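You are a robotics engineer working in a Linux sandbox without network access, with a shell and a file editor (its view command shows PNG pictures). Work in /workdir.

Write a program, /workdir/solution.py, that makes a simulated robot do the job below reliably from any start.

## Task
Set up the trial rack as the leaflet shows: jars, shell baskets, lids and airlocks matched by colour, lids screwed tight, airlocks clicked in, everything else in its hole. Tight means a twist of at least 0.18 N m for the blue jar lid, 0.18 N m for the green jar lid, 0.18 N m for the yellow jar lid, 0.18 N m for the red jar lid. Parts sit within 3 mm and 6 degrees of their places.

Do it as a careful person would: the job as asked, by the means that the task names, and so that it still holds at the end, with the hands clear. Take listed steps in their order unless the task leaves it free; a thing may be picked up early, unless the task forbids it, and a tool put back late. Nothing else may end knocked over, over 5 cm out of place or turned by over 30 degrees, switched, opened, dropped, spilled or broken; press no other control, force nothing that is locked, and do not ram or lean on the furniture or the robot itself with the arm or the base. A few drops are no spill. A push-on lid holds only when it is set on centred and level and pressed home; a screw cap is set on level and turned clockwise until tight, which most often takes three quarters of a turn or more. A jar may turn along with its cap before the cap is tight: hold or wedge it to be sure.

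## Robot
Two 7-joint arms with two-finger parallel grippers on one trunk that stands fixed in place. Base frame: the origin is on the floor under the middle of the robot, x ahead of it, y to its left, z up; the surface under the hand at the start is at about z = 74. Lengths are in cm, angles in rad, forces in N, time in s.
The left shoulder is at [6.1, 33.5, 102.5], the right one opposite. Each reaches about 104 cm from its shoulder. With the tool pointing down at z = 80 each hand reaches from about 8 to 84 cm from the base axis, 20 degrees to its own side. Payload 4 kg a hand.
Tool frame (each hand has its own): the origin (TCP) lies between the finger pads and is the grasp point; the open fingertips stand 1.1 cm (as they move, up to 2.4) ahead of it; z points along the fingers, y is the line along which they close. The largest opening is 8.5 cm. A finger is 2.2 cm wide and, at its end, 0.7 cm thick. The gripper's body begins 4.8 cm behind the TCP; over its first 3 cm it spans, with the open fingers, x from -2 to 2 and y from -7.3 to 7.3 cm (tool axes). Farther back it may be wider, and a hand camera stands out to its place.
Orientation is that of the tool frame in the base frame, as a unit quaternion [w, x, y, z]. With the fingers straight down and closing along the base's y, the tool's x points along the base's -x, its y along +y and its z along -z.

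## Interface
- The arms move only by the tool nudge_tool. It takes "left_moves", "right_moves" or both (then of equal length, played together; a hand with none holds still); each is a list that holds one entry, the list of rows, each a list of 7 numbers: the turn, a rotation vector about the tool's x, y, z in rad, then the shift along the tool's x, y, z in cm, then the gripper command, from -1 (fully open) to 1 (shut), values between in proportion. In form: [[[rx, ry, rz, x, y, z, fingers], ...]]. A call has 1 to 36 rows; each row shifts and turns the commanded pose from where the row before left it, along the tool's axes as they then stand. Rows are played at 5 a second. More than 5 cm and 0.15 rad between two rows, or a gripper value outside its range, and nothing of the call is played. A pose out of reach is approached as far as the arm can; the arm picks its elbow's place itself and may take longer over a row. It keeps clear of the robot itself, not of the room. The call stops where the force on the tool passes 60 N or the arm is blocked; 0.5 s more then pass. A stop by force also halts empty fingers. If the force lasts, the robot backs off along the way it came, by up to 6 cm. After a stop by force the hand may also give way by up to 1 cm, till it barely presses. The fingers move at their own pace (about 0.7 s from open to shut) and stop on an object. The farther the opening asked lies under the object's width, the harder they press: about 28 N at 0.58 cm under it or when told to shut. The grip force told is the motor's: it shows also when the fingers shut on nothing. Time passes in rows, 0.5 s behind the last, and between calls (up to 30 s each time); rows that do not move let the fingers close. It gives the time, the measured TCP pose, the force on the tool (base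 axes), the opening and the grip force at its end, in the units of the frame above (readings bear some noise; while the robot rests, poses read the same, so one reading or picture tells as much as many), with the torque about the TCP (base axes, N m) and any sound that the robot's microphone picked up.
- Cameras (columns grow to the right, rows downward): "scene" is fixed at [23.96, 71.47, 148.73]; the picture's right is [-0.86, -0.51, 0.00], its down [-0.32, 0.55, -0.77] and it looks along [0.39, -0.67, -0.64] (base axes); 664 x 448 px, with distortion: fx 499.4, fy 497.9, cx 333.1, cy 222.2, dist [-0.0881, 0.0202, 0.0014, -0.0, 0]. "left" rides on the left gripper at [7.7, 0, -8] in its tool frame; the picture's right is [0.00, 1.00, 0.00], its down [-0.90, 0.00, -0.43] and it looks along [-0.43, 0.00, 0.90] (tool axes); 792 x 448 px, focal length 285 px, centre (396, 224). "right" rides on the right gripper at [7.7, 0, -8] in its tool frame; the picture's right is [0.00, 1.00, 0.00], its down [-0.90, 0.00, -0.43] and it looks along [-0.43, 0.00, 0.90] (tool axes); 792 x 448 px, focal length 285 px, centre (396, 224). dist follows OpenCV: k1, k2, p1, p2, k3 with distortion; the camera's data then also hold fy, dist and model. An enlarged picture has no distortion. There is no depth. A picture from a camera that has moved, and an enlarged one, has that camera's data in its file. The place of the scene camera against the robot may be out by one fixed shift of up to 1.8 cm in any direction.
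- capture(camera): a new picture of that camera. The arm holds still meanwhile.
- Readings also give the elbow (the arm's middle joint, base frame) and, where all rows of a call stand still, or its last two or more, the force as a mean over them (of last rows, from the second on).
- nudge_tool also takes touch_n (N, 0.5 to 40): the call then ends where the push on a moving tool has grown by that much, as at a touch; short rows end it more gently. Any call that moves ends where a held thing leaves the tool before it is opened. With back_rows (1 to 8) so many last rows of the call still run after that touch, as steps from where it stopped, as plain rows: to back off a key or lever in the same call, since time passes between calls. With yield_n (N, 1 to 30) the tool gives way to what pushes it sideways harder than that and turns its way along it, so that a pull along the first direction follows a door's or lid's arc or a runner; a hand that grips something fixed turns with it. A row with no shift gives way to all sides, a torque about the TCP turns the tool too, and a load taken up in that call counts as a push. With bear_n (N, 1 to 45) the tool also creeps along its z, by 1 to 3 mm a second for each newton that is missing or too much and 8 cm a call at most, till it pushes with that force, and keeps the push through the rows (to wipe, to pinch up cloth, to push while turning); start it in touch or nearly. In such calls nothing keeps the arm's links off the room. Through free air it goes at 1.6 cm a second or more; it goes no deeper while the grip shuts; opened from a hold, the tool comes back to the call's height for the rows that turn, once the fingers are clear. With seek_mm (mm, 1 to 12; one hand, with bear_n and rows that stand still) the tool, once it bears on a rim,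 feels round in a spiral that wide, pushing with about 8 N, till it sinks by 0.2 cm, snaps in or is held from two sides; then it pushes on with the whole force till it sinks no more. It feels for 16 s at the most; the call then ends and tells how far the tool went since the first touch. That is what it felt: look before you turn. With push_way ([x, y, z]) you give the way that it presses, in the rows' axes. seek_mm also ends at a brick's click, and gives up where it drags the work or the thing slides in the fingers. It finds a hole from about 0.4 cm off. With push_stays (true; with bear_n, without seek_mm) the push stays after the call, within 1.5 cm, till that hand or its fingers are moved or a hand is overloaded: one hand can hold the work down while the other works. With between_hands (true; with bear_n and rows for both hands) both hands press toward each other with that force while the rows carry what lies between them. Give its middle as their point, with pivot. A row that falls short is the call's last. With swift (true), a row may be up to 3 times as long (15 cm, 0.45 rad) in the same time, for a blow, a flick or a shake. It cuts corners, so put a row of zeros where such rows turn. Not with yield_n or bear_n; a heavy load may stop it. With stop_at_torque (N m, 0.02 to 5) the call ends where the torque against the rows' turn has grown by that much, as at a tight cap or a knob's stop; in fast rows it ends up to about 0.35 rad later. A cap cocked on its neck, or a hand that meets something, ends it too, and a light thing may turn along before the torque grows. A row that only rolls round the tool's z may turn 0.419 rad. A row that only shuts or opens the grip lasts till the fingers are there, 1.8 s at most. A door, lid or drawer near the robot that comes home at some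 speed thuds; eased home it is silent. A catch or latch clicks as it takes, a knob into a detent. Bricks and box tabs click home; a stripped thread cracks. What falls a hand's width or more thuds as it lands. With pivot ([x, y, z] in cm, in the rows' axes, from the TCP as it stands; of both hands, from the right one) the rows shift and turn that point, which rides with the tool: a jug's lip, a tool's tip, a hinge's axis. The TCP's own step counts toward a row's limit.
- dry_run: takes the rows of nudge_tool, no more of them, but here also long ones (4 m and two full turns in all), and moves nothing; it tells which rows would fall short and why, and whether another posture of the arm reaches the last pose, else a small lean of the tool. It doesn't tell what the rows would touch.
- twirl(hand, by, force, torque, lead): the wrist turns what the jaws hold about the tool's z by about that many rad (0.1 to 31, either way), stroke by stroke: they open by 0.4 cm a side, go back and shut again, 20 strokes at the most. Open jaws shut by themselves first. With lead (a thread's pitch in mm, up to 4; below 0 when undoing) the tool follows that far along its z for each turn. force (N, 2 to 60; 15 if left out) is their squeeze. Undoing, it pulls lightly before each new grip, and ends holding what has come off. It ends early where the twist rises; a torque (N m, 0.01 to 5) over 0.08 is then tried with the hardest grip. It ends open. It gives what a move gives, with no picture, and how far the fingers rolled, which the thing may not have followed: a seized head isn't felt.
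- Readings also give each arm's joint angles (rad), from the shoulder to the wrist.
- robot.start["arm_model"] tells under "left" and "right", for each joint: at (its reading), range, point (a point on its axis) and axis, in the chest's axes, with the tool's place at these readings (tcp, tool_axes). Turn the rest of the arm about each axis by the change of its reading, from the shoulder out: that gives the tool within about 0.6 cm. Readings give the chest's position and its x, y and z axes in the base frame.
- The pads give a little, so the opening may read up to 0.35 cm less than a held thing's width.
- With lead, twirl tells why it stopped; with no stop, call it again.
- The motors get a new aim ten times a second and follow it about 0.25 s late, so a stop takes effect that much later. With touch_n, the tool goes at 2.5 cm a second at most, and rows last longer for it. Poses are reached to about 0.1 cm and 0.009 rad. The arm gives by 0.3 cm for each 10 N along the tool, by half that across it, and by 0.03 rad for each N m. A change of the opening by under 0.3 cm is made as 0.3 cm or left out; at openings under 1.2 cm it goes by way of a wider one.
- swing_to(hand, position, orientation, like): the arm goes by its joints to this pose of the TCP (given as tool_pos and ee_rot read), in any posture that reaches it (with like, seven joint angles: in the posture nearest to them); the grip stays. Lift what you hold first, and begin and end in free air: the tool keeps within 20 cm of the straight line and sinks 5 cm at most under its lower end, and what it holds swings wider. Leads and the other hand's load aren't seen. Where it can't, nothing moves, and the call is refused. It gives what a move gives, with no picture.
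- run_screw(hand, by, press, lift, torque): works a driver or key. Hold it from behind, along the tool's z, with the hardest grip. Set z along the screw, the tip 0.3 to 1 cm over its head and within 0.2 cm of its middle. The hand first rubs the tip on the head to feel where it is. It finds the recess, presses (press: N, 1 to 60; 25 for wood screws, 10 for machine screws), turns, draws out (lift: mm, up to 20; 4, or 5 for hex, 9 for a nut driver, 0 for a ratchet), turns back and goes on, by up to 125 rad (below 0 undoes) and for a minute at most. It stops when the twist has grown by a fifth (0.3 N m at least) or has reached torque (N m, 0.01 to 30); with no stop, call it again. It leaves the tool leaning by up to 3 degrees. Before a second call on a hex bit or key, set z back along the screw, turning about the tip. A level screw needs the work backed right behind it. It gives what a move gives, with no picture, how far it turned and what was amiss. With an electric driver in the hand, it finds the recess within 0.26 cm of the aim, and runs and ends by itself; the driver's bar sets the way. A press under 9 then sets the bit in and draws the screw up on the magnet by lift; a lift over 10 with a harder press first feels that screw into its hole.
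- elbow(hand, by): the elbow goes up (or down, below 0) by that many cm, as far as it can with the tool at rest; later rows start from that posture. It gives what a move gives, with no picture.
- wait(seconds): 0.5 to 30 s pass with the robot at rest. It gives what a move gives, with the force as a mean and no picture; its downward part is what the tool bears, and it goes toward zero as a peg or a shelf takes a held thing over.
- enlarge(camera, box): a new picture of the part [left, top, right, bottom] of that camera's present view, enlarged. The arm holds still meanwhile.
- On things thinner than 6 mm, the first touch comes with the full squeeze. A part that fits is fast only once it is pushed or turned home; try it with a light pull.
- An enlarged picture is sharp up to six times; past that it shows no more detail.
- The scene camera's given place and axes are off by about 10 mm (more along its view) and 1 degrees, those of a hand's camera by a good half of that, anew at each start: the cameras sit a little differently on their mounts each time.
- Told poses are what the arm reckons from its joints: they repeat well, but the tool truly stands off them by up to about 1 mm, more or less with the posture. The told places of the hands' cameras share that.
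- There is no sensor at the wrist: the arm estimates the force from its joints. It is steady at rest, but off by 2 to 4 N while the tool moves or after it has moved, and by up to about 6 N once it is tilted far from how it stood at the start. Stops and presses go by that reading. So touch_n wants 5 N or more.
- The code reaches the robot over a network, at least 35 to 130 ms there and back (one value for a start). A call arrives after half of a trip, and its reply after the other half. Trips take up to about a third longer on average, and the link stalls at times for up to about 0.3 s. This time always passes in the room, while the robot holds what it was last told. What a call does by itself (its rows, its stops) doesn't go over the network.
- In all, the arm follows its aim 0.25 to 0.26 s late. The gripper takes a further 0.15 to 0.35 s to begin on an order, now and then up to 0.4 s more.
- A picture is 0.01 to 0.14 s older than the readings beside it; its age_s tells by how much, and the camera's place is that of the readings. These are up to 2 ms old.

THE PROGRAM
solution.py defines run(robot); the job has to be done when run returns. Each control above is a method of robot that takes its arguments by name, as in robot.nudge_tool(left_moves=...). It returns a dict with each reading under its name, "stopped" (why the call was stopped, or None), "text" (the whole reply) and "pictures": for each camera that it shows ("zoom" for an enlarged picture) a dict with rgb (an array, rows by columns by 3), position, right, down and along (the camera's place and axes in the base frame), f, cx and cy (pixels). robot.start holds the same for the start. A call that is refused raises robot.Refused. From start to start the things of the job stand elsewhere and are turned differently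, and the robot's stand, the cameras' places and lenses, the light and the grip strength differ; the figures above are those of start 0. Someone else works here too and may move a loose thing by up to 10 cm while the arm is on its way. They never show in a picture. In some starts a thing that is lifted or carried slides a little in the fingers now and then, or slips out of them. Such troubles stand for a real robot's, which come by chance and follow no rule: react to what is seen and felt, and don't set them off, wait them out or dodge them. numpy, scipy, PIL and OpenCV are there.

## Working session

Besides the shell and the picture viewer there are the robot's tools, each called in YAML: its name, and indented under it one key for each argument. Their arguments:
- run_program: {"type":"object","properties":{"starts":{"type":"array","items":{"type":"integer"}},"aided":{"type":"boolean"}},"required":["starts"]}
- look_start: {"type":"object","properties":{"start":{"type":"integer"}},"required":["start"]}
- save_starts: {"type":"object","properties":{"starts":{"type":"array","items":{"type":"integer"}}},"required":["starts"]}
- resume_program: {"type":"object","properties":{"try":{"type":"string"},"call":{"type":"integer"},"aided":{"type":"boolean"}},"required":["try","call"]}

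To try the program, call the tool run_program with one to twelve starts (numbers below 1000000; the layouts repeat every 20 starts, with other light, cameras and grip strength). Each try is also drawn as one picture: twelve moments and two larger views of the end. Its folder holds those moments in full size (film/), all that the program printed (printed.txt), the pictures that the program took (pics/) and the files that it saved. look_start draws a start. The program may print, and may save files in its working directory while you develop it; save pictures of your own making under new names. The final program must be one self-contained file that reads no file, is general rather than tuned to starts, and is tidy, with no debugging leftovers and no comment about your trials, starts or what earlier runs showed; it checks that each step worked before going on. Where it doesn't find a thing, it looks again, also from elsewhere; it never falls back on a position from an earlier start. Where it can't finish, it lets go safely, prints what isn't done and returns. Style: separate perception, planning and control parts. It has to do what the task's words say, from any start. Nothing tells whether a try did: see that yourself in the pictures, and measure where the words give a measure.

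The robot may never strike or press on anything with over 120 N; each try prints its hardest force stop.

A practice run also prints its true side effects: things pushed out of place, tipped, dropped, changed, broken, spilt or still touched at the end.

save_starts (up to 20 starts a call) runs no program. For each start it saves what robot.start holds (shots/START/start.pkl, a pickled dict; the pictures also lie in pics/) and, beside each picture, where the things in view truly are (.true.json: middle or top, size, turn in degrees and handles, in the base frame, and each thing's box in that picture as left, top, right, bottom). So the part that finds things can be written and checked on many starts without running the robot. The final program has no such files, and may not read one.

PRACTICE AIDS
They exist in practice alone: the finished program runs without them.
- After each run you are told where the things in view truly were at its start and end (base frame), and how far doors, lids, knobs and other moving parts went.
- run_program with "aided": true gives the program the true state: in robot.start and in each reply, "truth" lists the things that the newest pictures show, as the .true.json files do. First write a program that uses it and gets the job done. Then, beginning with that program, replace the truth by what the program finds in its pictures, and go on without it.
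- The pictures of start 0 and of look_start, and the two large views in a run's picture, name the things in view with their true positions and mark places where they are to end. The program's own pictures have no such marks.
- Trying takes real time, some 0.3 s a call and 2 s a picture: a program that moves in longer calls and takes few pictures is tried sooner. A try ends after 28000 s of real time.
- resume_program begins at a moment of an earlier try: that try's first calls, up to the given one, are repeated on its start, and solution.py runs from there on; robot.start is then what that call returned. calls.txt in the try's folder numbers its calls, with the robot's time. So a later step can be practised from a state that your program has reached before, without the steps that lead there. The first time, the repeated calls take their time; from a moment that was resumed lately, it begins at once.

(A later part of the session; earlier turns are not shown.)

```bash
def mkview(h,p,opening,bal,mount):
    tool=View(h,p,bal,mount,[]).tool
    return View(h,p,bal,mount,apply(tool,Gripper.fingers(opening).reshape(-1,3)).reshape(-1,8,3))
def survey(st,n=6):
    r=rundir(st); out=[]; bals={}
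    for h in HANDS:
        fs=sorted(glob.glob(f'{r}/pics/*_{h}.png'))[1:n+1]; ps=[pic(f) for f in fs]
        bals[h]=wood_balance([p['rgb'] for p in ps[:2]])
        for f,p in zip(fs,ps):
            v=mkview(h,p,1.4,bals[h],np.eye(4)); v.file=f; out.append(v)
    return out,bals
def truth(st):
    log=pickle.load(open(rundir(st)+'/log.pkl','rb')); T={}
    for n,kw,r,p in log:
        for t in r.get('truth',[]): T.setdefault(t['name'],t)
    return T
def draw(view,things,k=2,blockers=(),reach=2,im=None):
    if im is None: im=cv2.resize(view.rgb[:,:,::-1],None,fx=k,fy=k,interpolation=cv2.INTER_CUBIC)
    for t in things:
        if t.pose is None: continue
        e=visible_edges(t,view,[b for b in blockers if b.name!=t.name])
        if len(e.points)==0: continue
        n,o,_,ex=trace_edges(e,view,reach); ex=~ex; at=view.project(e.points)
        for p,oo,x in zip(at,o,ex):
            c=(0,255,0) if abs(oo)<0.6 else (0,255,255) if abs(oo)<1.3 else (255,255,0) if x else (255,0,255)
            cv2.circle(im,tuple(np.round(((p+.5)*k-.5)*16).astype(int)),16,c,-1,cv2.LINE_AA,4)
    return im
E
cat > tools/t_find.py <<'E'
from data import *
cal=pickle.load(open('/tmp/cal.pkl','rb'))
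TN={'funnel':'small pink funnel','bottle':'small vinegar bottle','marker':'batch marker','cup':'dosing cup'}
def tname(p): return TN.get(p.name) or f"{p.colour} "+{'jar':'trial jar','basket':'shell basket','lid':'jar lid','airlock':'airlock'}[p.kind.name]
def load(st):
    V,_=survey(st); R,m=cal[st]
    for v in V: v.set_mount(m[v.hand])
    S=Scene(np.random.default_rng(int(os.environ.get('SEED',0)))); S.set_rack(R)
    return V,S
if __name__=='__main__':
  lib.DEBUG='DEBUG' in os.environ
  for st in map(int,sys.argv[1:]):
    V,S=load(st); t=time.time(); rack=S.rack; leaf=S.leaflet
    leaf.pose=find_leaflet(leaf,rack,V,S.rng); c=rack.pose[:3,3]
    S.find(V,S.parts,[c[0]-30,c[1]-68,73.6],[c[0]+28,c[1]+68,86])
    T=truth(st); msg=[]; errs=[]
    for p in S.parts:
        if p.pose is None: msg.append(f'{p.name} MISSING'); continue
        tilt=np.degrees(np.arccos(min(1,p.pose[2,2]))); tr=T.get(tname(p))
        if tr:
            e=p.middle-tr['centre']; errs.append(np.abs(e).max())
            dy=(np.degrees(rotvec_of(p.pose[:3,:3])[2])-tr['yaw']+45)%90-45 if p.kind.likeness and tilt<5 else 0
            if np.abs(e).max()>0.3 or abs(tilt-tr['tilt'])>4 or abs(dy)>3: msg.append(f"{p.name} e{e.round(1)} tilt {tilt:.0f}/{tr['tilt']} dyaw {dy:.0f}")
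        elif tilt>1: msg.append(f'({p.name} {tilt:.0f})')
    print(st,'%.1f'%(time.time()-t),'med %.2f'%np.median(errs),'; '.join(msg),flush=True)
    pickle.dump((leaf.pose,{p.name:p.pose for p in S.parts}),open(f'/tmp/found{st}.pkl','wb'))
E
python3 tools/build.py; cd tools; export OMP_NUM_THREADS=1; DEBUG=1 python3 t_find.py 38 | awk '/^spot 4/{p=1} /^spot [567]/{p=0} /marker/{print} p' | cut -c1-170
```

```text
    marker [54.1 -1.  77.9] 1.0 -> [54.  -1.  77.9] 1.0 0.97 445 2.1 1.09
spot 4 [57.1 17.  76.3] 0.88
    red lid [58.  17.6 76.8] 1.0 -> [58.  17.6 76.8] 1.0 0.95 470 15.9 9.35
    red lid [58.  17.6 76.1] -1.0 -> [58.  17.6 76.1] -1.0 0.93 333 13.5 7.64
spot 4 [ 79.6 -34.3  78.1] 0.84
    red jar [ 81.3 -34.7  78.5] 0.97 -> [ 81.3 -34.7  78.5] 0.97 0.93 304 10.8 4.58
    red jar [ 81.3 -34.7  78.5] 0.97 -> [ 81.3 -34.7  78.5] 0.97 0.94 304 10.8 4.65
    red basket [ 81.9 -35.1  80.4] -0.88 -> [ 81.8 -35.1  80.4] -0.9 0.63 136 8.0 0.71
spot 4 [64.3 25.1 80.8] 0.72
    red basket [65.1 26.1 78.4] 1.0 -> [65.  26.  78.5] 1.0 0.97 555 5.1 4.26
    red basket [66.2 26.9 78.6] 0.89 -> [66.2 26.8 78.5] 0.89 0.69 330 4.6 0.72
spot 4 [46.3 -0.1 77.2] 0.72
spot 4 [ 69.7 -48.7  76.3] 0.71
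spot 4 [45.4  1.7 75.4] 0.69
spot 4 [ 70.6 -54.1  76.3] 0.69
    red airlock [ 70.4 -55.9  78.2] -0.8 -> [ 70.4 -55.9  78.1] -0.8 0.57 208 1.3 0.03
spot 4 [88.6 17.  82.6] 0.67
```

```bash
cd /workdir && ls && wc -l src/* && cat src/00_head.py
```

```text
pics
runs
shots
solution.py
src
start0
tools
  129 src/00_head.py
  342 src/20_models.py
  568 src/30_perception.py
   75 src/40_kinematics.py
  291 src/50_planning.py
 1405 total
"""Sets up the trial rack as its leaflet shows.

Sections: geometry, models of the things, perception, kinematics, planning, control, the job.
Lengths are in cm and angles in rad; poses are 4 x 4 matrices in the base frame unless named otherwise.
"""
import copy
import functools
import itertools
from collections import Counter
from dataclasses import dataclass, replace

import cv2
import numpy as np
from scipy import ndimage
from scipy.spatial.transform import Rotation

# ======================================================================================================
# Geometry
# ======================================================================================================

X, Y, Z = np.eye(3)
HANDS = ("left", "right")
SIDE = {"left": 1.0, "right": -1.0}
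TOOL_DOWN = np.diag([-1.0, 1.0, -1.0])


def other_hand(hand):
    return HANDS[1 - HANDS.index(hand)]


def unit(v):
    return v / np.maximum(np.linalg.norm(v, axis=-1, keepdims=True), 1e-12)


def wrap(angle):
    return (angle + np.pi) % (2 * np.pi) - np.pi


def turn(rotvec):
    return Rotation.from_rotvec(rotvec).as_matrix()


def rotvec_of(rot):
    return Rotation.from_matrix(rot).as_rotvec()


def pose(position=(0, 0, 0), rot=np.eye(3)):
    position, rot = np.asarray(position, float), np.asarray(rot, float)
    out = np.zeros(np.broadcast_shapes(position.shape[:-1], rot.shape[:-2]) + (4, 4))
    out[..., :3, :3], out[..., :3, 3], out[..., 3, 3] = rot, position, 1
    return out


def inverse(frame):
    rot = np.swapaxes(frame[..., :3, :3], -1, -2)
    return pose(-(rot @ frame[..., :3, 3:])[..., 0], rot)


def apply(frame, points):
    """Points (n, 3) of one frame or of a stack of frames, in the outer frame."""
    return np.asarray(points, float) @ np.swapaxes(frame[..., :3, :3], -1, -2) + frame[..., None, :3, 3]


def shifted(frame, by):
    out = np.array(frame, float)
    out[..., :3, 3] += by
    return out


def moved(frame, twist, about):
    """A pose, or a stack of poses, after a shift twist[:3] and a turn twist[3:] about a point of its own frame."""
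    rot = turn(twist[..., 3:]) @ frame[..., :3, :3]
    return pose(frame[..., :3, 3] + twist[..., :3] + (frame[..., :3, :3] - rot) @ about, rot)


def twist_between(old, new, about):
    return np.r_[apply(new, [about])[0] - apply(old, [about])[0], rotvec_of(new[:3, :3] @ old[:3, :3].T)]


def swing(a, b):
    """Rotation vector of the shortest turn from direction a to direction b."""
    axis = np.cross(a, b)
    size = np.linalg.norm(axis, axis=-1, keepdims=True)
    return unit(axis + 1e-9 * X) * np.arctan2(size, np.sum(a * b, axis=-1, keepdims=True))


def angle_between(a, b):
    return float(np.arccos(np.clip(unit(a) @ unit(b), -1, 1)))


def spun(frame, angles):
    """A stack of poses: the frame turned about its own z axis by each of the angles."""
    return frame @ pose(rot=turn(np.outer(angles, Z)))


def tool_rot(yaw, lean=(0, 0, 0)):
    """Tool pointing down, turned by yaw about the vertical, then leant by a rotation vector."""
    return turn(lean) @ turn(np.multiply.outer(yaw, Z)) @ TOOL_DOWN


def poses_along(positions, rots, step, roll):
    """Even steps of a motion whose positions and rotations are functions of a share from 0 to 1."""
    probe = np.linspace(0, 1, 13)
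    shifts = np.linalg.norm(np.diff(positions(probe), axis=0), axis=1)
    turns = np.linalg.norm(rotvec_of(np.swapaxes(rots(probe)[:-1], 1, 2) @ rots(probe)[1:]), axis=1)
    count = int(np.ceil(12 * max(shifts.max() / step, turns.max() / roll, 1e-6)))
    shares = np.arange(1, count + 1) / count
    return pose(positions(shares), rots(shares))


def line(start, end, step=3.5, roll=0.12):
    """Poses on the straight way from one pose to another, without the first."""
    shift, rotvec = end[:3, 3] - start[:3, 3], rotvec_of(end[:3, :3] @ start[:3, :3].T)
    return poses_along(lambda share: start[:3, 3] + np.outer(share, shift),
                       lambda share: turn(np.outer(share, rotvec)) @ start[:3, :3], step, roll)


def level_lines(start, end, rider, step=3.5, roll=0.13):
    """Like line, but the rider (axes that are fixed in the moving frame) yaws about the vertical and leans no more
    than at the ends. Gives the way with the shorter yaw, then the one that yaws the other way round."""
    ends = np.array([start[:3, :3], end[:3, :3]]) @ rider
    leans = swing(Z, ends[:, :, 2])
    first, last = rotvec_of(turn(-leans) @ ends)[:, 2]
    shift, short = end[:3, 3] - start[:3, 3], wrap(last - first)
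    for yaw in (short, short - np.copysign(2 * np.pi, short)):
        if abs(yaw) < 5.7:
            yield poses_along(lambda share: start[:3, 3] + np.outer(share, shift),
                              lambda share: (turn(leans[0] + np.outer(share, leans[1] - leans[0]))
                                             @ turn(np.outer(first + share * yaw, Z)) @ rider.T), step, roll)
```

```bash
cd /workdir && cat src/20_models.py
```

```text
# ======================================================================================================
# Models of the things
# ======================================================================================================

COLOURS = ("blue", "green", "yellow", "red")

# What a pixel can be taken for. HIDDEN pixels tell nothing.
WOOD, BLUE, GREEN, YELLOW, RED, PINK, ORANGE, AMBER, PALE, WHITE, BLACK, ROSY, HIDDEN = range(13)
# Further paints of a model's faces. OWN stands for the colour that tells a thing from the others of its kind.
CREAM, MESH, GLASS, PLAIN, NOT_WHITE, ANY, OWN = range(13, 20)
COLOUR_LABEL = dict(zip(COLOURS, (BLUE, GREEN, YELLOW, RED)))


@dataclass
class Edges:
    """Points on a model's visible edges, each with the edge's way, the way into its painted side and that paint."""
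    points: np.ndarray
    along: np.ndarray
    inward: np.ndarray
    paints: np.ndarray

    def only(self, keep):
        return Edges(self.points[keep], self.along[keep], self.inward[keep], self.paints[keep])

    @staticmethod
    def joined(parts):
        return Edges(*map(np.concatenate, zip(*(vars(part).values() for part in parts))))

    @staticmethod
    def rectangle(middle, half, paint):
        """The sides of a level rectangle, given by its middle and half its size."""
        sides = []
        for out, along in ((X, Y), (-X, Y), (Y, X), (-Y, X)):
            length = along[:2] @ half - 0.25
            places = np.linspace(-length, length, 2 + int(length * 3))
            sides.append(Edges(middle + out * abs(out[:2] @ half) + np.outer(places, along), np.tile(along, (len(places), 1)),
                               np.tile(-out, (len(places), 1)), np.full(len(places), paint)))
        return Edges.joined(sides)


def disc(radius, z, paint=ANY):
    return radius, radius, radius, z, paint


def box_distance(points, low, high):
    excess = np.maximum(low - points, points - high)
    return np.linalg.norm(np.maximum(excess, 0), axis=-1) + np.minimum(excess.max(-1), 0)


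class Shape:
    """A solid made of rings about its z axis, from its foot up.

    A ring is a rounded rectangle: half its length, half its width, its corner radius, its height, and the
    paint of the face that leads from it to the next ring.
    """

    CELL, REACH = 0.05, 4.0
    SLIVER = 0.009              # a face that looks narrower than this angle has no edges that can be told apart

    def __init__(self, *rings, lines=(), patches=220):
        rings = np.array([disc(0, rings[0][3], rings[0][4]), *rings, disc(0, rings[-1][3])], float)
        self.height = rings[:, 3].max()
        self.lines = [line % (len(rings) - 1) for line in lines]
        self.strides = np.where(rings[:, 1] > 1.0, 1, 2)
        self.paints = rings[:-1, 4].astype(int)
        cores = rings[:, :2] - rings[:, 2:3]
        self.core = cores.max(0)
        self.round = not self.core.any()
        signs, angles = self._outline()
        self.outward = np.c_[np.cos(angles), np.sin(angles), 0 * angles]
        self.vertices = rings[:, 2, None, None] * self.outward + rings[:, 3, None, None] * Z
        self.vertices[..., :2] += cores[:, None] * signs
        self.slopes = np.diff(self.vertices, axis=0)
        self.normals = unit(self.slopes[..., 2:] * self.outward - np.sum(self.slopes * self.outward, -1)[..., None] * Z)
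        self.middle = self.height / 2 * Z
        self.radius = np.linalg.norm(self.vertices - self.middle, axis=-1).max()
        self.skin = np.unique(self.vertices[:, ::2].reshape(-1, 3).round(2), axis=0)
        self._scatter_patches(patches)
        self._tabulate_distances(rings)

    def _outline(self):
        if self.round:
            return np.zeros((48, 2)), np.linspace(0, 2 * np.pi, 48, endpoint=False)
        signs = np.r_[np.c_[np.ones(8), np.linspace(-0.85, 0.85, 8)], np.ones((6, 2))]
        angles = np.r_[np.zeros(8), np.linspace(0, np.pi / 2, 6)]
        quarters = np.arange(4) * np.pi / 2
        return (np.concatenate([signs @ turn(q * Z)[:2, :2].T for q in quarters]),
                np.concatenate([angles + q for q in quarters]))

    def _scatter_patches(self, count):
        """Small patches of equal area that cover the painted faces."""
        sides = np.roll(self.vertices, -1, axis=1) - self.vertices
        areas = np.linalg.norm(np.cross(self.slopes, (sides[1:] + sides[:-1]) / 2), axis=-1)
        areas[self.paints == ANY] = 0
        shares = (np.arange(count) + 0.5) / count
        face, place = np.unravel_index(np.searchsorted(np.cumsum(areas) / areas.sum(), shares), areas.shape)
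        low, high = (np.linalg.norm(sides[face + k, place], axis=1) ** 2 for k in (0, 1))
        up, around = (np.arange(count) * step % 1 for step in (0.618034, 0.754878))
        up = (up * (np.sqrt(low) + np.sqrt(high)) / (np.sqrt(low) + np.sqrt(low + up * (high - low)) + 1e-9))[:, None]
        self.patches = (self.vertices[face, place] + up * self.slopes[face, place]
                        + around[:, None] * ((1 - up) * sides[face, place] + up * sides[face + 1, place]))
        self.patch_normals = self.normals[face, place] * areas.sum() / count
        self.patch_paints = self.paints[face]

    def _tabulate_distances(self, rings):
        widths = np.maximum(rings[:, 0] - self.core[0], 0)
        inside = np.zeros((int((self.height + 2 * self.REACH) / self.CELL),
                           int((widths.max() + self.REACH) / self.CELL)), np.uint8)
        corners = np.c_[widths, rings[:, 3] + self.REACH] / self.CELL
        cv2.fillPoly(inside, [corners.round().astype(np.int32)], 1)
        self.distances = self.CELL * (ndimage.distance_transform_edt(1 - inside) - ndimage.distance_transform_edt(inside))

    def distance(self, points):
        """From the surface, below zero inside; it levels off at REACH."""
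        out = np.linalg.norm(np.maximum(np.abs(points[..., :2]) - self.core, 0), axis=-1)
        rows = np.clip((points[..., 2] + self.REACH) / self.CELL + 0.5, 0, self.distances.shape[0] - 1)
        columns = np.minimum(out / self.CELL + 0.5, self.distances.shape[1] - 1)
        return self.distances[rows.astype(int), columns.astype(int)]

    def edges(self, eye):
        """Outlines, creases and borders between paints, as seen from a point in the shape's own frame."""
        facing = np.sum(self.normals * (eye - self.vertices[:-1]), -1)
        lengths = np.linalg.norm(self.slopes, axis=-1)
        seen, found = facing > 0, []
        sliver = seen & (lengths > 0.5) & (lengths * facing / np.sum((eye - self.vertices[:-1]) ** 2, -1) < self.SLIVER)
        for face, paint in enumerate(self.paints):
            if paint in (ANY, MESH):
                continue
            for ring, other, way in ((face, face - 1, 1), (face + 1, face + 1, -1)):
                if 0 <= other < len(self.paints):
                    border = ~seen[other] | (self.paints[other] != paint)
                    crease = (way > 0) & ((np.sum(self.normals[face] * self.normals[other], 1) < 0.5) | (ring in self.lines))
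                    on = seen[face] & ~sliver[face] & ~sliver[other] & (border | crease)
                    found.append(Edges(self.vertices[ring, on], np.cross(Z, self.outward[on]),
                                       way * self.slopes[face, on], np.where(border, paint, ANY)[on]))
                    found[-1] = found[-1].only(slice(None, None, self.strides[ring]))
                    if paint == GLASS:
                        found[-1] = found[-1].only(found[-1].paints == GLASS)
            for place in np.flatnonzero(seen[face] != np.roll(seen[face], -1)):
                pair = [place, (place + 1) % seen.shape[1]]
                blend = facing[face, pair[::-1]] * [1, -1] / np.diff(facing[face, pair])
                foot, slope, normal = (blend @ part[face, pair] for part in (self.vertices, self.slopes, self.normals))
                count = int(np.linalg.norm(np.cross(slope, unit(eye - foot))) / 0.22)
                found.append(Edges(foot + np.outer((np.arange(count) + 0.5) / max(count, 1), slope),
                                   np.tile(slope, (count, 1)), np.tile(-normal, (count, 1)), np.full(count, paint)))
        edges = Edges.joined(found)
        return edges.only(~self.hides(edges.points, eye, -0.07))

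    def hides(self, points, eye, margin):
        """Whether the lines of sight to the points pass nearer to the shape than the margin."""
        ways = unit(eye - points)
        nearest = np.sum((self.middle - points) * ways, 1)
        steps = np.maximum(nearest[:, None] + np.linspace(-self.radius, self.radius, 40), 0)
        return self.distance(points[:, None] + steps[..., None] * ways[:, None]).min(1) < margin


@dataclass(frozen=True)
class Grip:
    """Where the pads may take a part."""
    height: float               # of the middle of their contact, over the part's foot
    overlap: float              # by which the fingertips pass that middle
    width: float
    cost: float = 0
    quarters: tuple = None      # quarter turns about the part at which the pads meet flats; None if it is round there


@dataclass(frozen=True, eq=False)
class Kind:
    """A kind of part: its shape, where it is gripped, and how high its foot is over the rack's top."""
    name: str
    shape: Shape
    grips: tuple
    entry: float                # where it first meets what takes it
    seat: float                 # where it comes to rest
    likeness: int = 0           # in how many ways, turned about its axis, it goes there; 0 if it is round
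    reversed_about: float = 0   # its colours look the same when it is turned end for end about this height
    push: float = 0             # force that it needs to click in


JAR = Kind("jar", Shape(
    (2.2, 2.2, 0.7, 0, GLASS), (2.5, 2.5, 1.0, 0.3, GLASS), (2.53, 2.53, 1.03, 2.93, OWN), (2.53, 2.53, 1.03, 5.73, GLASS),
    (2.5, 2.5, 1.0, 6.0, GLASS), disc(2.15, 6.3, GLASS), disc(2.15, 8.0), patches=400),
    grips=(Grip(4.7, 1.3, 5.0, 0, (0, 1, 2, 3)), Grip(5.2, 0.8, 5.0, 0.4, (0, 1, 2, 3)), Grip(7.2, 0.8, 4.3, 1.5)),
    entry=0.0, seat=-2.2, likeness=4, reversed_about=4.33)
BASKET = Kind("basket", Shape(
    disc(1.4, 0), disc(1.7, 0.3), disc(1.7, 0.6, MESH), disc(1.7, 5.4), disc(1.7, 5.8, OWN), disc(2.2, 5.8, OWN),
    disc(2.2, 7.2, OWN), disc(1.55, 7.2)),
    grips=(Grip(6.6, 0.75, 4.4),), entry=5.8, seat=0.0)
LID = Kind("lid", Shape(
    disc(2.7, 0, OWN), disc(2.7, 3.1, OWN), disc(1.1, 3.1, BLACK), disc(1.1, 3.8, BLACK)),
    grips=(Grip(2.0, 1.0, 5.4), Grip(2.4, 0.7, 5.4, 0.5)), entry=7.2, seat=5.25)
AIRLOCK = Kind("airlock", Shape(
    disc(0.38, 0, OWN), disc(0.5, 0.12, OWN), disc(0.5, 1.0, OWN), disc(0.8, 1.0, OWN), disc(0.8, 1.7, GLASS),
    disc(1.0, 1.7, GLASS), disc(1.4, 2.15, GLASS), disc(1.4, 5.0, OWN), disc(1.48, 5.0, OWN), disc(1.48, 6.0, OWN),
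    disc(1.33, 6.2, OWN)),
    grips=(Grip(5.4, 1.4, 3.0), Grip(5.2, 0.8, 3.0, 0.3)), entry=8.4, seat=7.4, push=25)
FUNNEL = Kind("funnel", Shape(
    disc(0.55, 0, OWN), disc(0.55, 2.0, OWN), disc(0.9, 2.0, OWN), disc(0.9, 2.3, OWN), disc(2.6, 4.7, OWN),
    disc(2.6, 5.8, OWN), disc(2.42, 5.8, OWN), lines=[-1]),
    grips=(Grip(5.25, 0.9, 5.2),), entry=0.0, seat=-2.0)
BOTTLE = Kind("bottle", Shape(
    disc(1.8, 0, OWN), disc(2.1, 0.3, OWN), disc(2.1, 3.0, CREAM), disc(2.1, 5.8, OWN), disc(2.1, 6.4, OWN),
    disc(1.0, 8.0, PALE), disc(1.18, 8.0, PALE), disc(1.18, 9.5, PALE)),
    grips=(Grip(5.2, 1.2, 4.2), Grip(5.6, 0.8, 4.2, 0.4), Grip(8.8, 0.7, 2.4, 1.5)), entry=0.0, seat=-2.2)
MARKER = Kind("marker", Shape(
    (0.3, 2.25, 0.1, 0, CREAM), (0.3, 2.25, 0.1, 6.0, OWN)),
    grips=(Grip(4.8, 1.2, 4.5, 0, (0, 2)), Grip(5.0, 1.0, 0.6, 1.0, (1, 3)), Grip(4.8, 0.25, 4.5, 1.5, (0, 2))),
    entry=0.0, seat=-2.2, likeness=1)
CUP = Kind("cup", Shape(
    disc(1.45, 0, OWN), disc(1.7, 0.25, OWN), disc(1.7, 4.55, OWN), disc(1.45, 4.55, OWN), lines=[-1]),
    grips=(Grip(3.8, 1.0, 3.4), Grip(4.0, 0.7, 3.4, 0.4)), entry=0.0, seat=-2.2, reversed_about=2.3)

STEPS = ((JAR,), (BASKET,), (LID,), (AIRLOCK,), (FUNNEL, BOTTLE), (MARKER, CUP))       # the leaflet's order
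STANDS_ON = {BASKET: JAR, LID: BASKET, AIRLOCK: LID}
LID_TIGHT_SEAT, THREAD_PITCH, LID_TORQUE = 4.6, 0.3, 0.27


def block(half_length, half_width, corner, height):
    return Shape((half_length, half_width, corner, 0, WOOD), (half_length, half_width, corner, height, WOOD))


class Leaflet:
    """The leaflet's front, which leans back. Its origin is the middle of its foot; it faces -x."""

    HALF_WIDTH, HEIGHT, LEAN = 21.2, 30.2, 0.53
    middle = np.array([0, 0, 4.0])

    def __init__(self):
        across, up = (part.ravel() for part in np.meshgrid(np.arange(-25, 25.1, 2.0), np.arange(-3, 30, 2.0)))
        inside = (np.abs(across) < self.HALF_WIDTH) & (up > 0)
        self.patches, self.patch_paints = np.c_[0 * up, across, up], np.where(inside, PALE, NOT_WHITE)
        self.patch_normals = np.outer(np.where(inside, 4.0, 10.0), -X)
        front = Edges.rectangle(0 * X, (self.HEIGHT / 2, self.HALF_WIDTH), PALE)
        upright = turn(np.pi / 2 * Y).T
        self.borders = Edges(front.points @ upright + self.HEIGHT / 2 * Z, front.along @ upright, front.inward @ upright,
                             front.paints)

    def edges(self, eye):
        return self.borders

    def distance(self, points):
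        """From the leaflet and the prop behind it."""
        return box_distance(points, np.array([0, -self.HALF_WIDTH, -20]), np.array([25, self.HALF_WIDTH, self.HEIGHT]))


class Rack:
    """The rack on its board. Its origin is the middle of its top; the jars' pockets lie towards +x."""

    HALF = np.array([7.5, 17.5])
    TOP, BOARD, TABLE = 77.9, 74.9, 74.0
    middle = np.zeros(3)
    POCKETS = {colour: np.array([3.0, 12.75 - 8.5 * k, 0]) for k, colour in enumerate(COLOURS)}
    HOLES = {kind: np.array([-4.4, 13.0 - 8.5 * k, 0]) for k, kind in enumerate((BOTTLE, FUNNEL, CUP, MARKER))}
    BOARD_CORNERS = np.array([[-22, -44, -9], [10, 44, BOARD - TOP]])
    MARKER_STAND = np.array([-15, 4, BOARD - TOP])
    RING_STAND = block(1.2, 1.2, 1.2, 1.3)
    FIXTURES = (((0, 0), block(*HALF, 0.1, TOP - BOARD)), (MARKER_STAND[:2], block(1.1, 2.9, 0.1, 1.4)),
                *zip(((-15, -4), (-4, 23), (4, 39), (-4, -39), (4, -39)), [RING_STAND] * 5))
    LABEL_OFFSET, LABEL_HALF = np.array([-3.57, 0, 0]), np.array([0.7, 2.8])

    def __init__(self):
        borders = [Edges.rectangle(0 * X, self.HALF, ANY), Edges.rectangle(self.HOLES[MARKER], (0.35, 2.35), ANY)]
        patches = []
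        for colour, pocket in self.POCKETS.items():
            label, paint = pocket + self.LABEL_OFFSET, COLOUR_LABEL[colour]
            borders += [Edges.rectangle(pocket, (2.59, 2.59), ANY), Edges.rectangle(label, self.LABEL_HALF, paint)]
            for across in (-2.3, 0, 2.3):
                patches += [(*(label + [along, across, 0]), paint) for along in (-0.45, 0.45)]
                patches += [(*(label + [-1.3, across, 0]), PLAIN), (*(pocket + [across / 2, across / 2, -2.2]), paint),
                            (*(label + [across / 4, 3.6, 0]), PLAIN), (*(label + [across / 4, -3.6, 0]), PLAIN)]
        for kind, radius in ((BOTTLE, 2.2), (FUNNEL, 0.6), (CUP, 1.8)):
            angles = np.linspace(0, 2 * np.pi, int(radius * 14), endpoint=False)
            out = np.c_[np.cos(angles), np.sin(angles), 0 * angles]
            borders.append(Edges(self.HOLES[kind] + radius * out, np.cross(Z, out), -out, np.full(len(out), ANY)))
        self.borders = Edges.joined(borders)
        patches = np.array(patches)
        self.patches, self.patch_paints = patches[:, :3], patches[:, 3].astype(int)
        self.patch_normals = np.tile(Z, (len(patches), 1))

    def edges(self, eye):
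        return self.borders

    @classmethod
    def floor(cls, points):
        """Height of the rack, the board or the table under points of the rack's frame, in that frame."""
        on_rack = np.all(np.abs(points[..., :2]) < cls.HALF, -1)
        on_board = np.all((points[..., :2] > cls.BOARD_CORNERS[0, :2]) & (points[..., :2] < cls.BOARD_CORNERS[1, :2]), -1)
        return np.select([on_rack, on_board], [cls.TOP, cls.BOARD], cls.TABLE) - cls.TOP


class Gripper:
    """The hand in the tool frame, as blocks of eight corners each."""

    MAX_OPENING = 8.5
    CAMERA = pose([7.73, 0, -8.04], [[0, -0.9027, -0.4303], [1, 0, 0], [0, -0.4303, 0.9027]])

    @staticmethod
    def tip(opening):
        """How far the fingertips stand ahead of the TCP."""
        return np.sqrt(5.7 ** 2 - (opening / 2 - 0.62) ** 2) - 3.29

    @staticmethod
    def _block(*ends):
        """From two rectangles, each given by its x range, y range and z."""
        return np.array([[[(x, y, z) for y in ys] for x in xs] for xs, ys, z in ends], float)

    @classmethod
    def fingers(cls, opening):
        half, tip = opening / 2, cls.tip(opening)
        pad, back, link = (half, half + 0.75), (half, half + 1.4), (half - 0.2, half + 3.0)
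        one = np.array([cls._block(((-0.85, 0.85), pad, tip), ((-1.1, 1.1), pad, tip - 0.35)),
                        cls._block(((-1.1, 1.1), pad, tip - 0.35), ((-1.1, 1.1), pad, tip - 3.8)),
                        cls._block(((-0.7, 0.7), back, tip - 0.6), ((-0.7, 0.7), back, tip - 3.8)),
                        cls._block(((-1.4, 1.4), back, tip - 3.7), ((-1.9, 1.9), link, tip - 4.6)),
                        cls._block(((-1.9, 1.9), link, tip - 4.6), ((-1.9, 1.9), (0.4, 5.4 + half / 3), -8.8))])
        return np.concatenate([one, one * [1, -1, 1]])

    @classmethod
    def body(cls):
        boxes = (((-2, 2), 4.2, -10, -4.8), ((-3.6, 3.6), 3.6, -20, -10), ((6.6, 10), 1.5, -11, -7.4),
                 ((3.6, 7), 1.0, -12.5, -9), ((3.5, 8), 4.6, -16.5, -13.5), ((-5.3, -2.8), 1.5, -11.8, -8.2),
                 ((-4.4, 4.4), 4.4, -36, -20))
        return np.array([cls._block((xs, (-y, y), back), (xs, (-y, y), front)) for xs, y, back, front in boxes])

    @classmethod
    @functools.lru_cache(maxsize=None)
    def skin(cls, opening, grip_width):
        """Points on the hand's surface, with the fingers as long as they get when they shut to the grip's width,
        and the room that each point should have to spare."""
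        fingers = cls.fingers(opening)
        fingers[[0, 5], 0, ..., 2] = cls.tip(grip_width)
        fingers[[0, 5], 1, ..., 2] = fingers[[1, 6], 0, ..., 2] = cls.tip(grip_width) - 0.35
        spacings = [0.6, 0.7, 0.8, 1.1, 1.6] * 2 + [2.2, 2.4, 1.3, 1.8, 1.8, 1.8, 3.5]
        points, spare = [], []
        for corners, spacing in zip(np.concatenate([fingers, cls.body()]), spacings):
            counts = [2 + int(np.linalg.norm(np.diff(corners, axis=k), axis=-1).max() / spacing) for k in range(3)]
            shares = np.array(list(itertools.product(*(np.linspace(0, 1, count) for count in counts))))
            shares = shares[np.any(shares % 1 == 0, axis=1)]
            points.append(np.einsum("ni,nj,nk,ijkx->nx", *(np.c_[1 - share, share] for share in shares.T), corners))
            spare.append(np.full(len(shares), 0.4 * max(spacing - 0.8, 0)))
        return np.concatenate(points), np.concatenate(spare)
```

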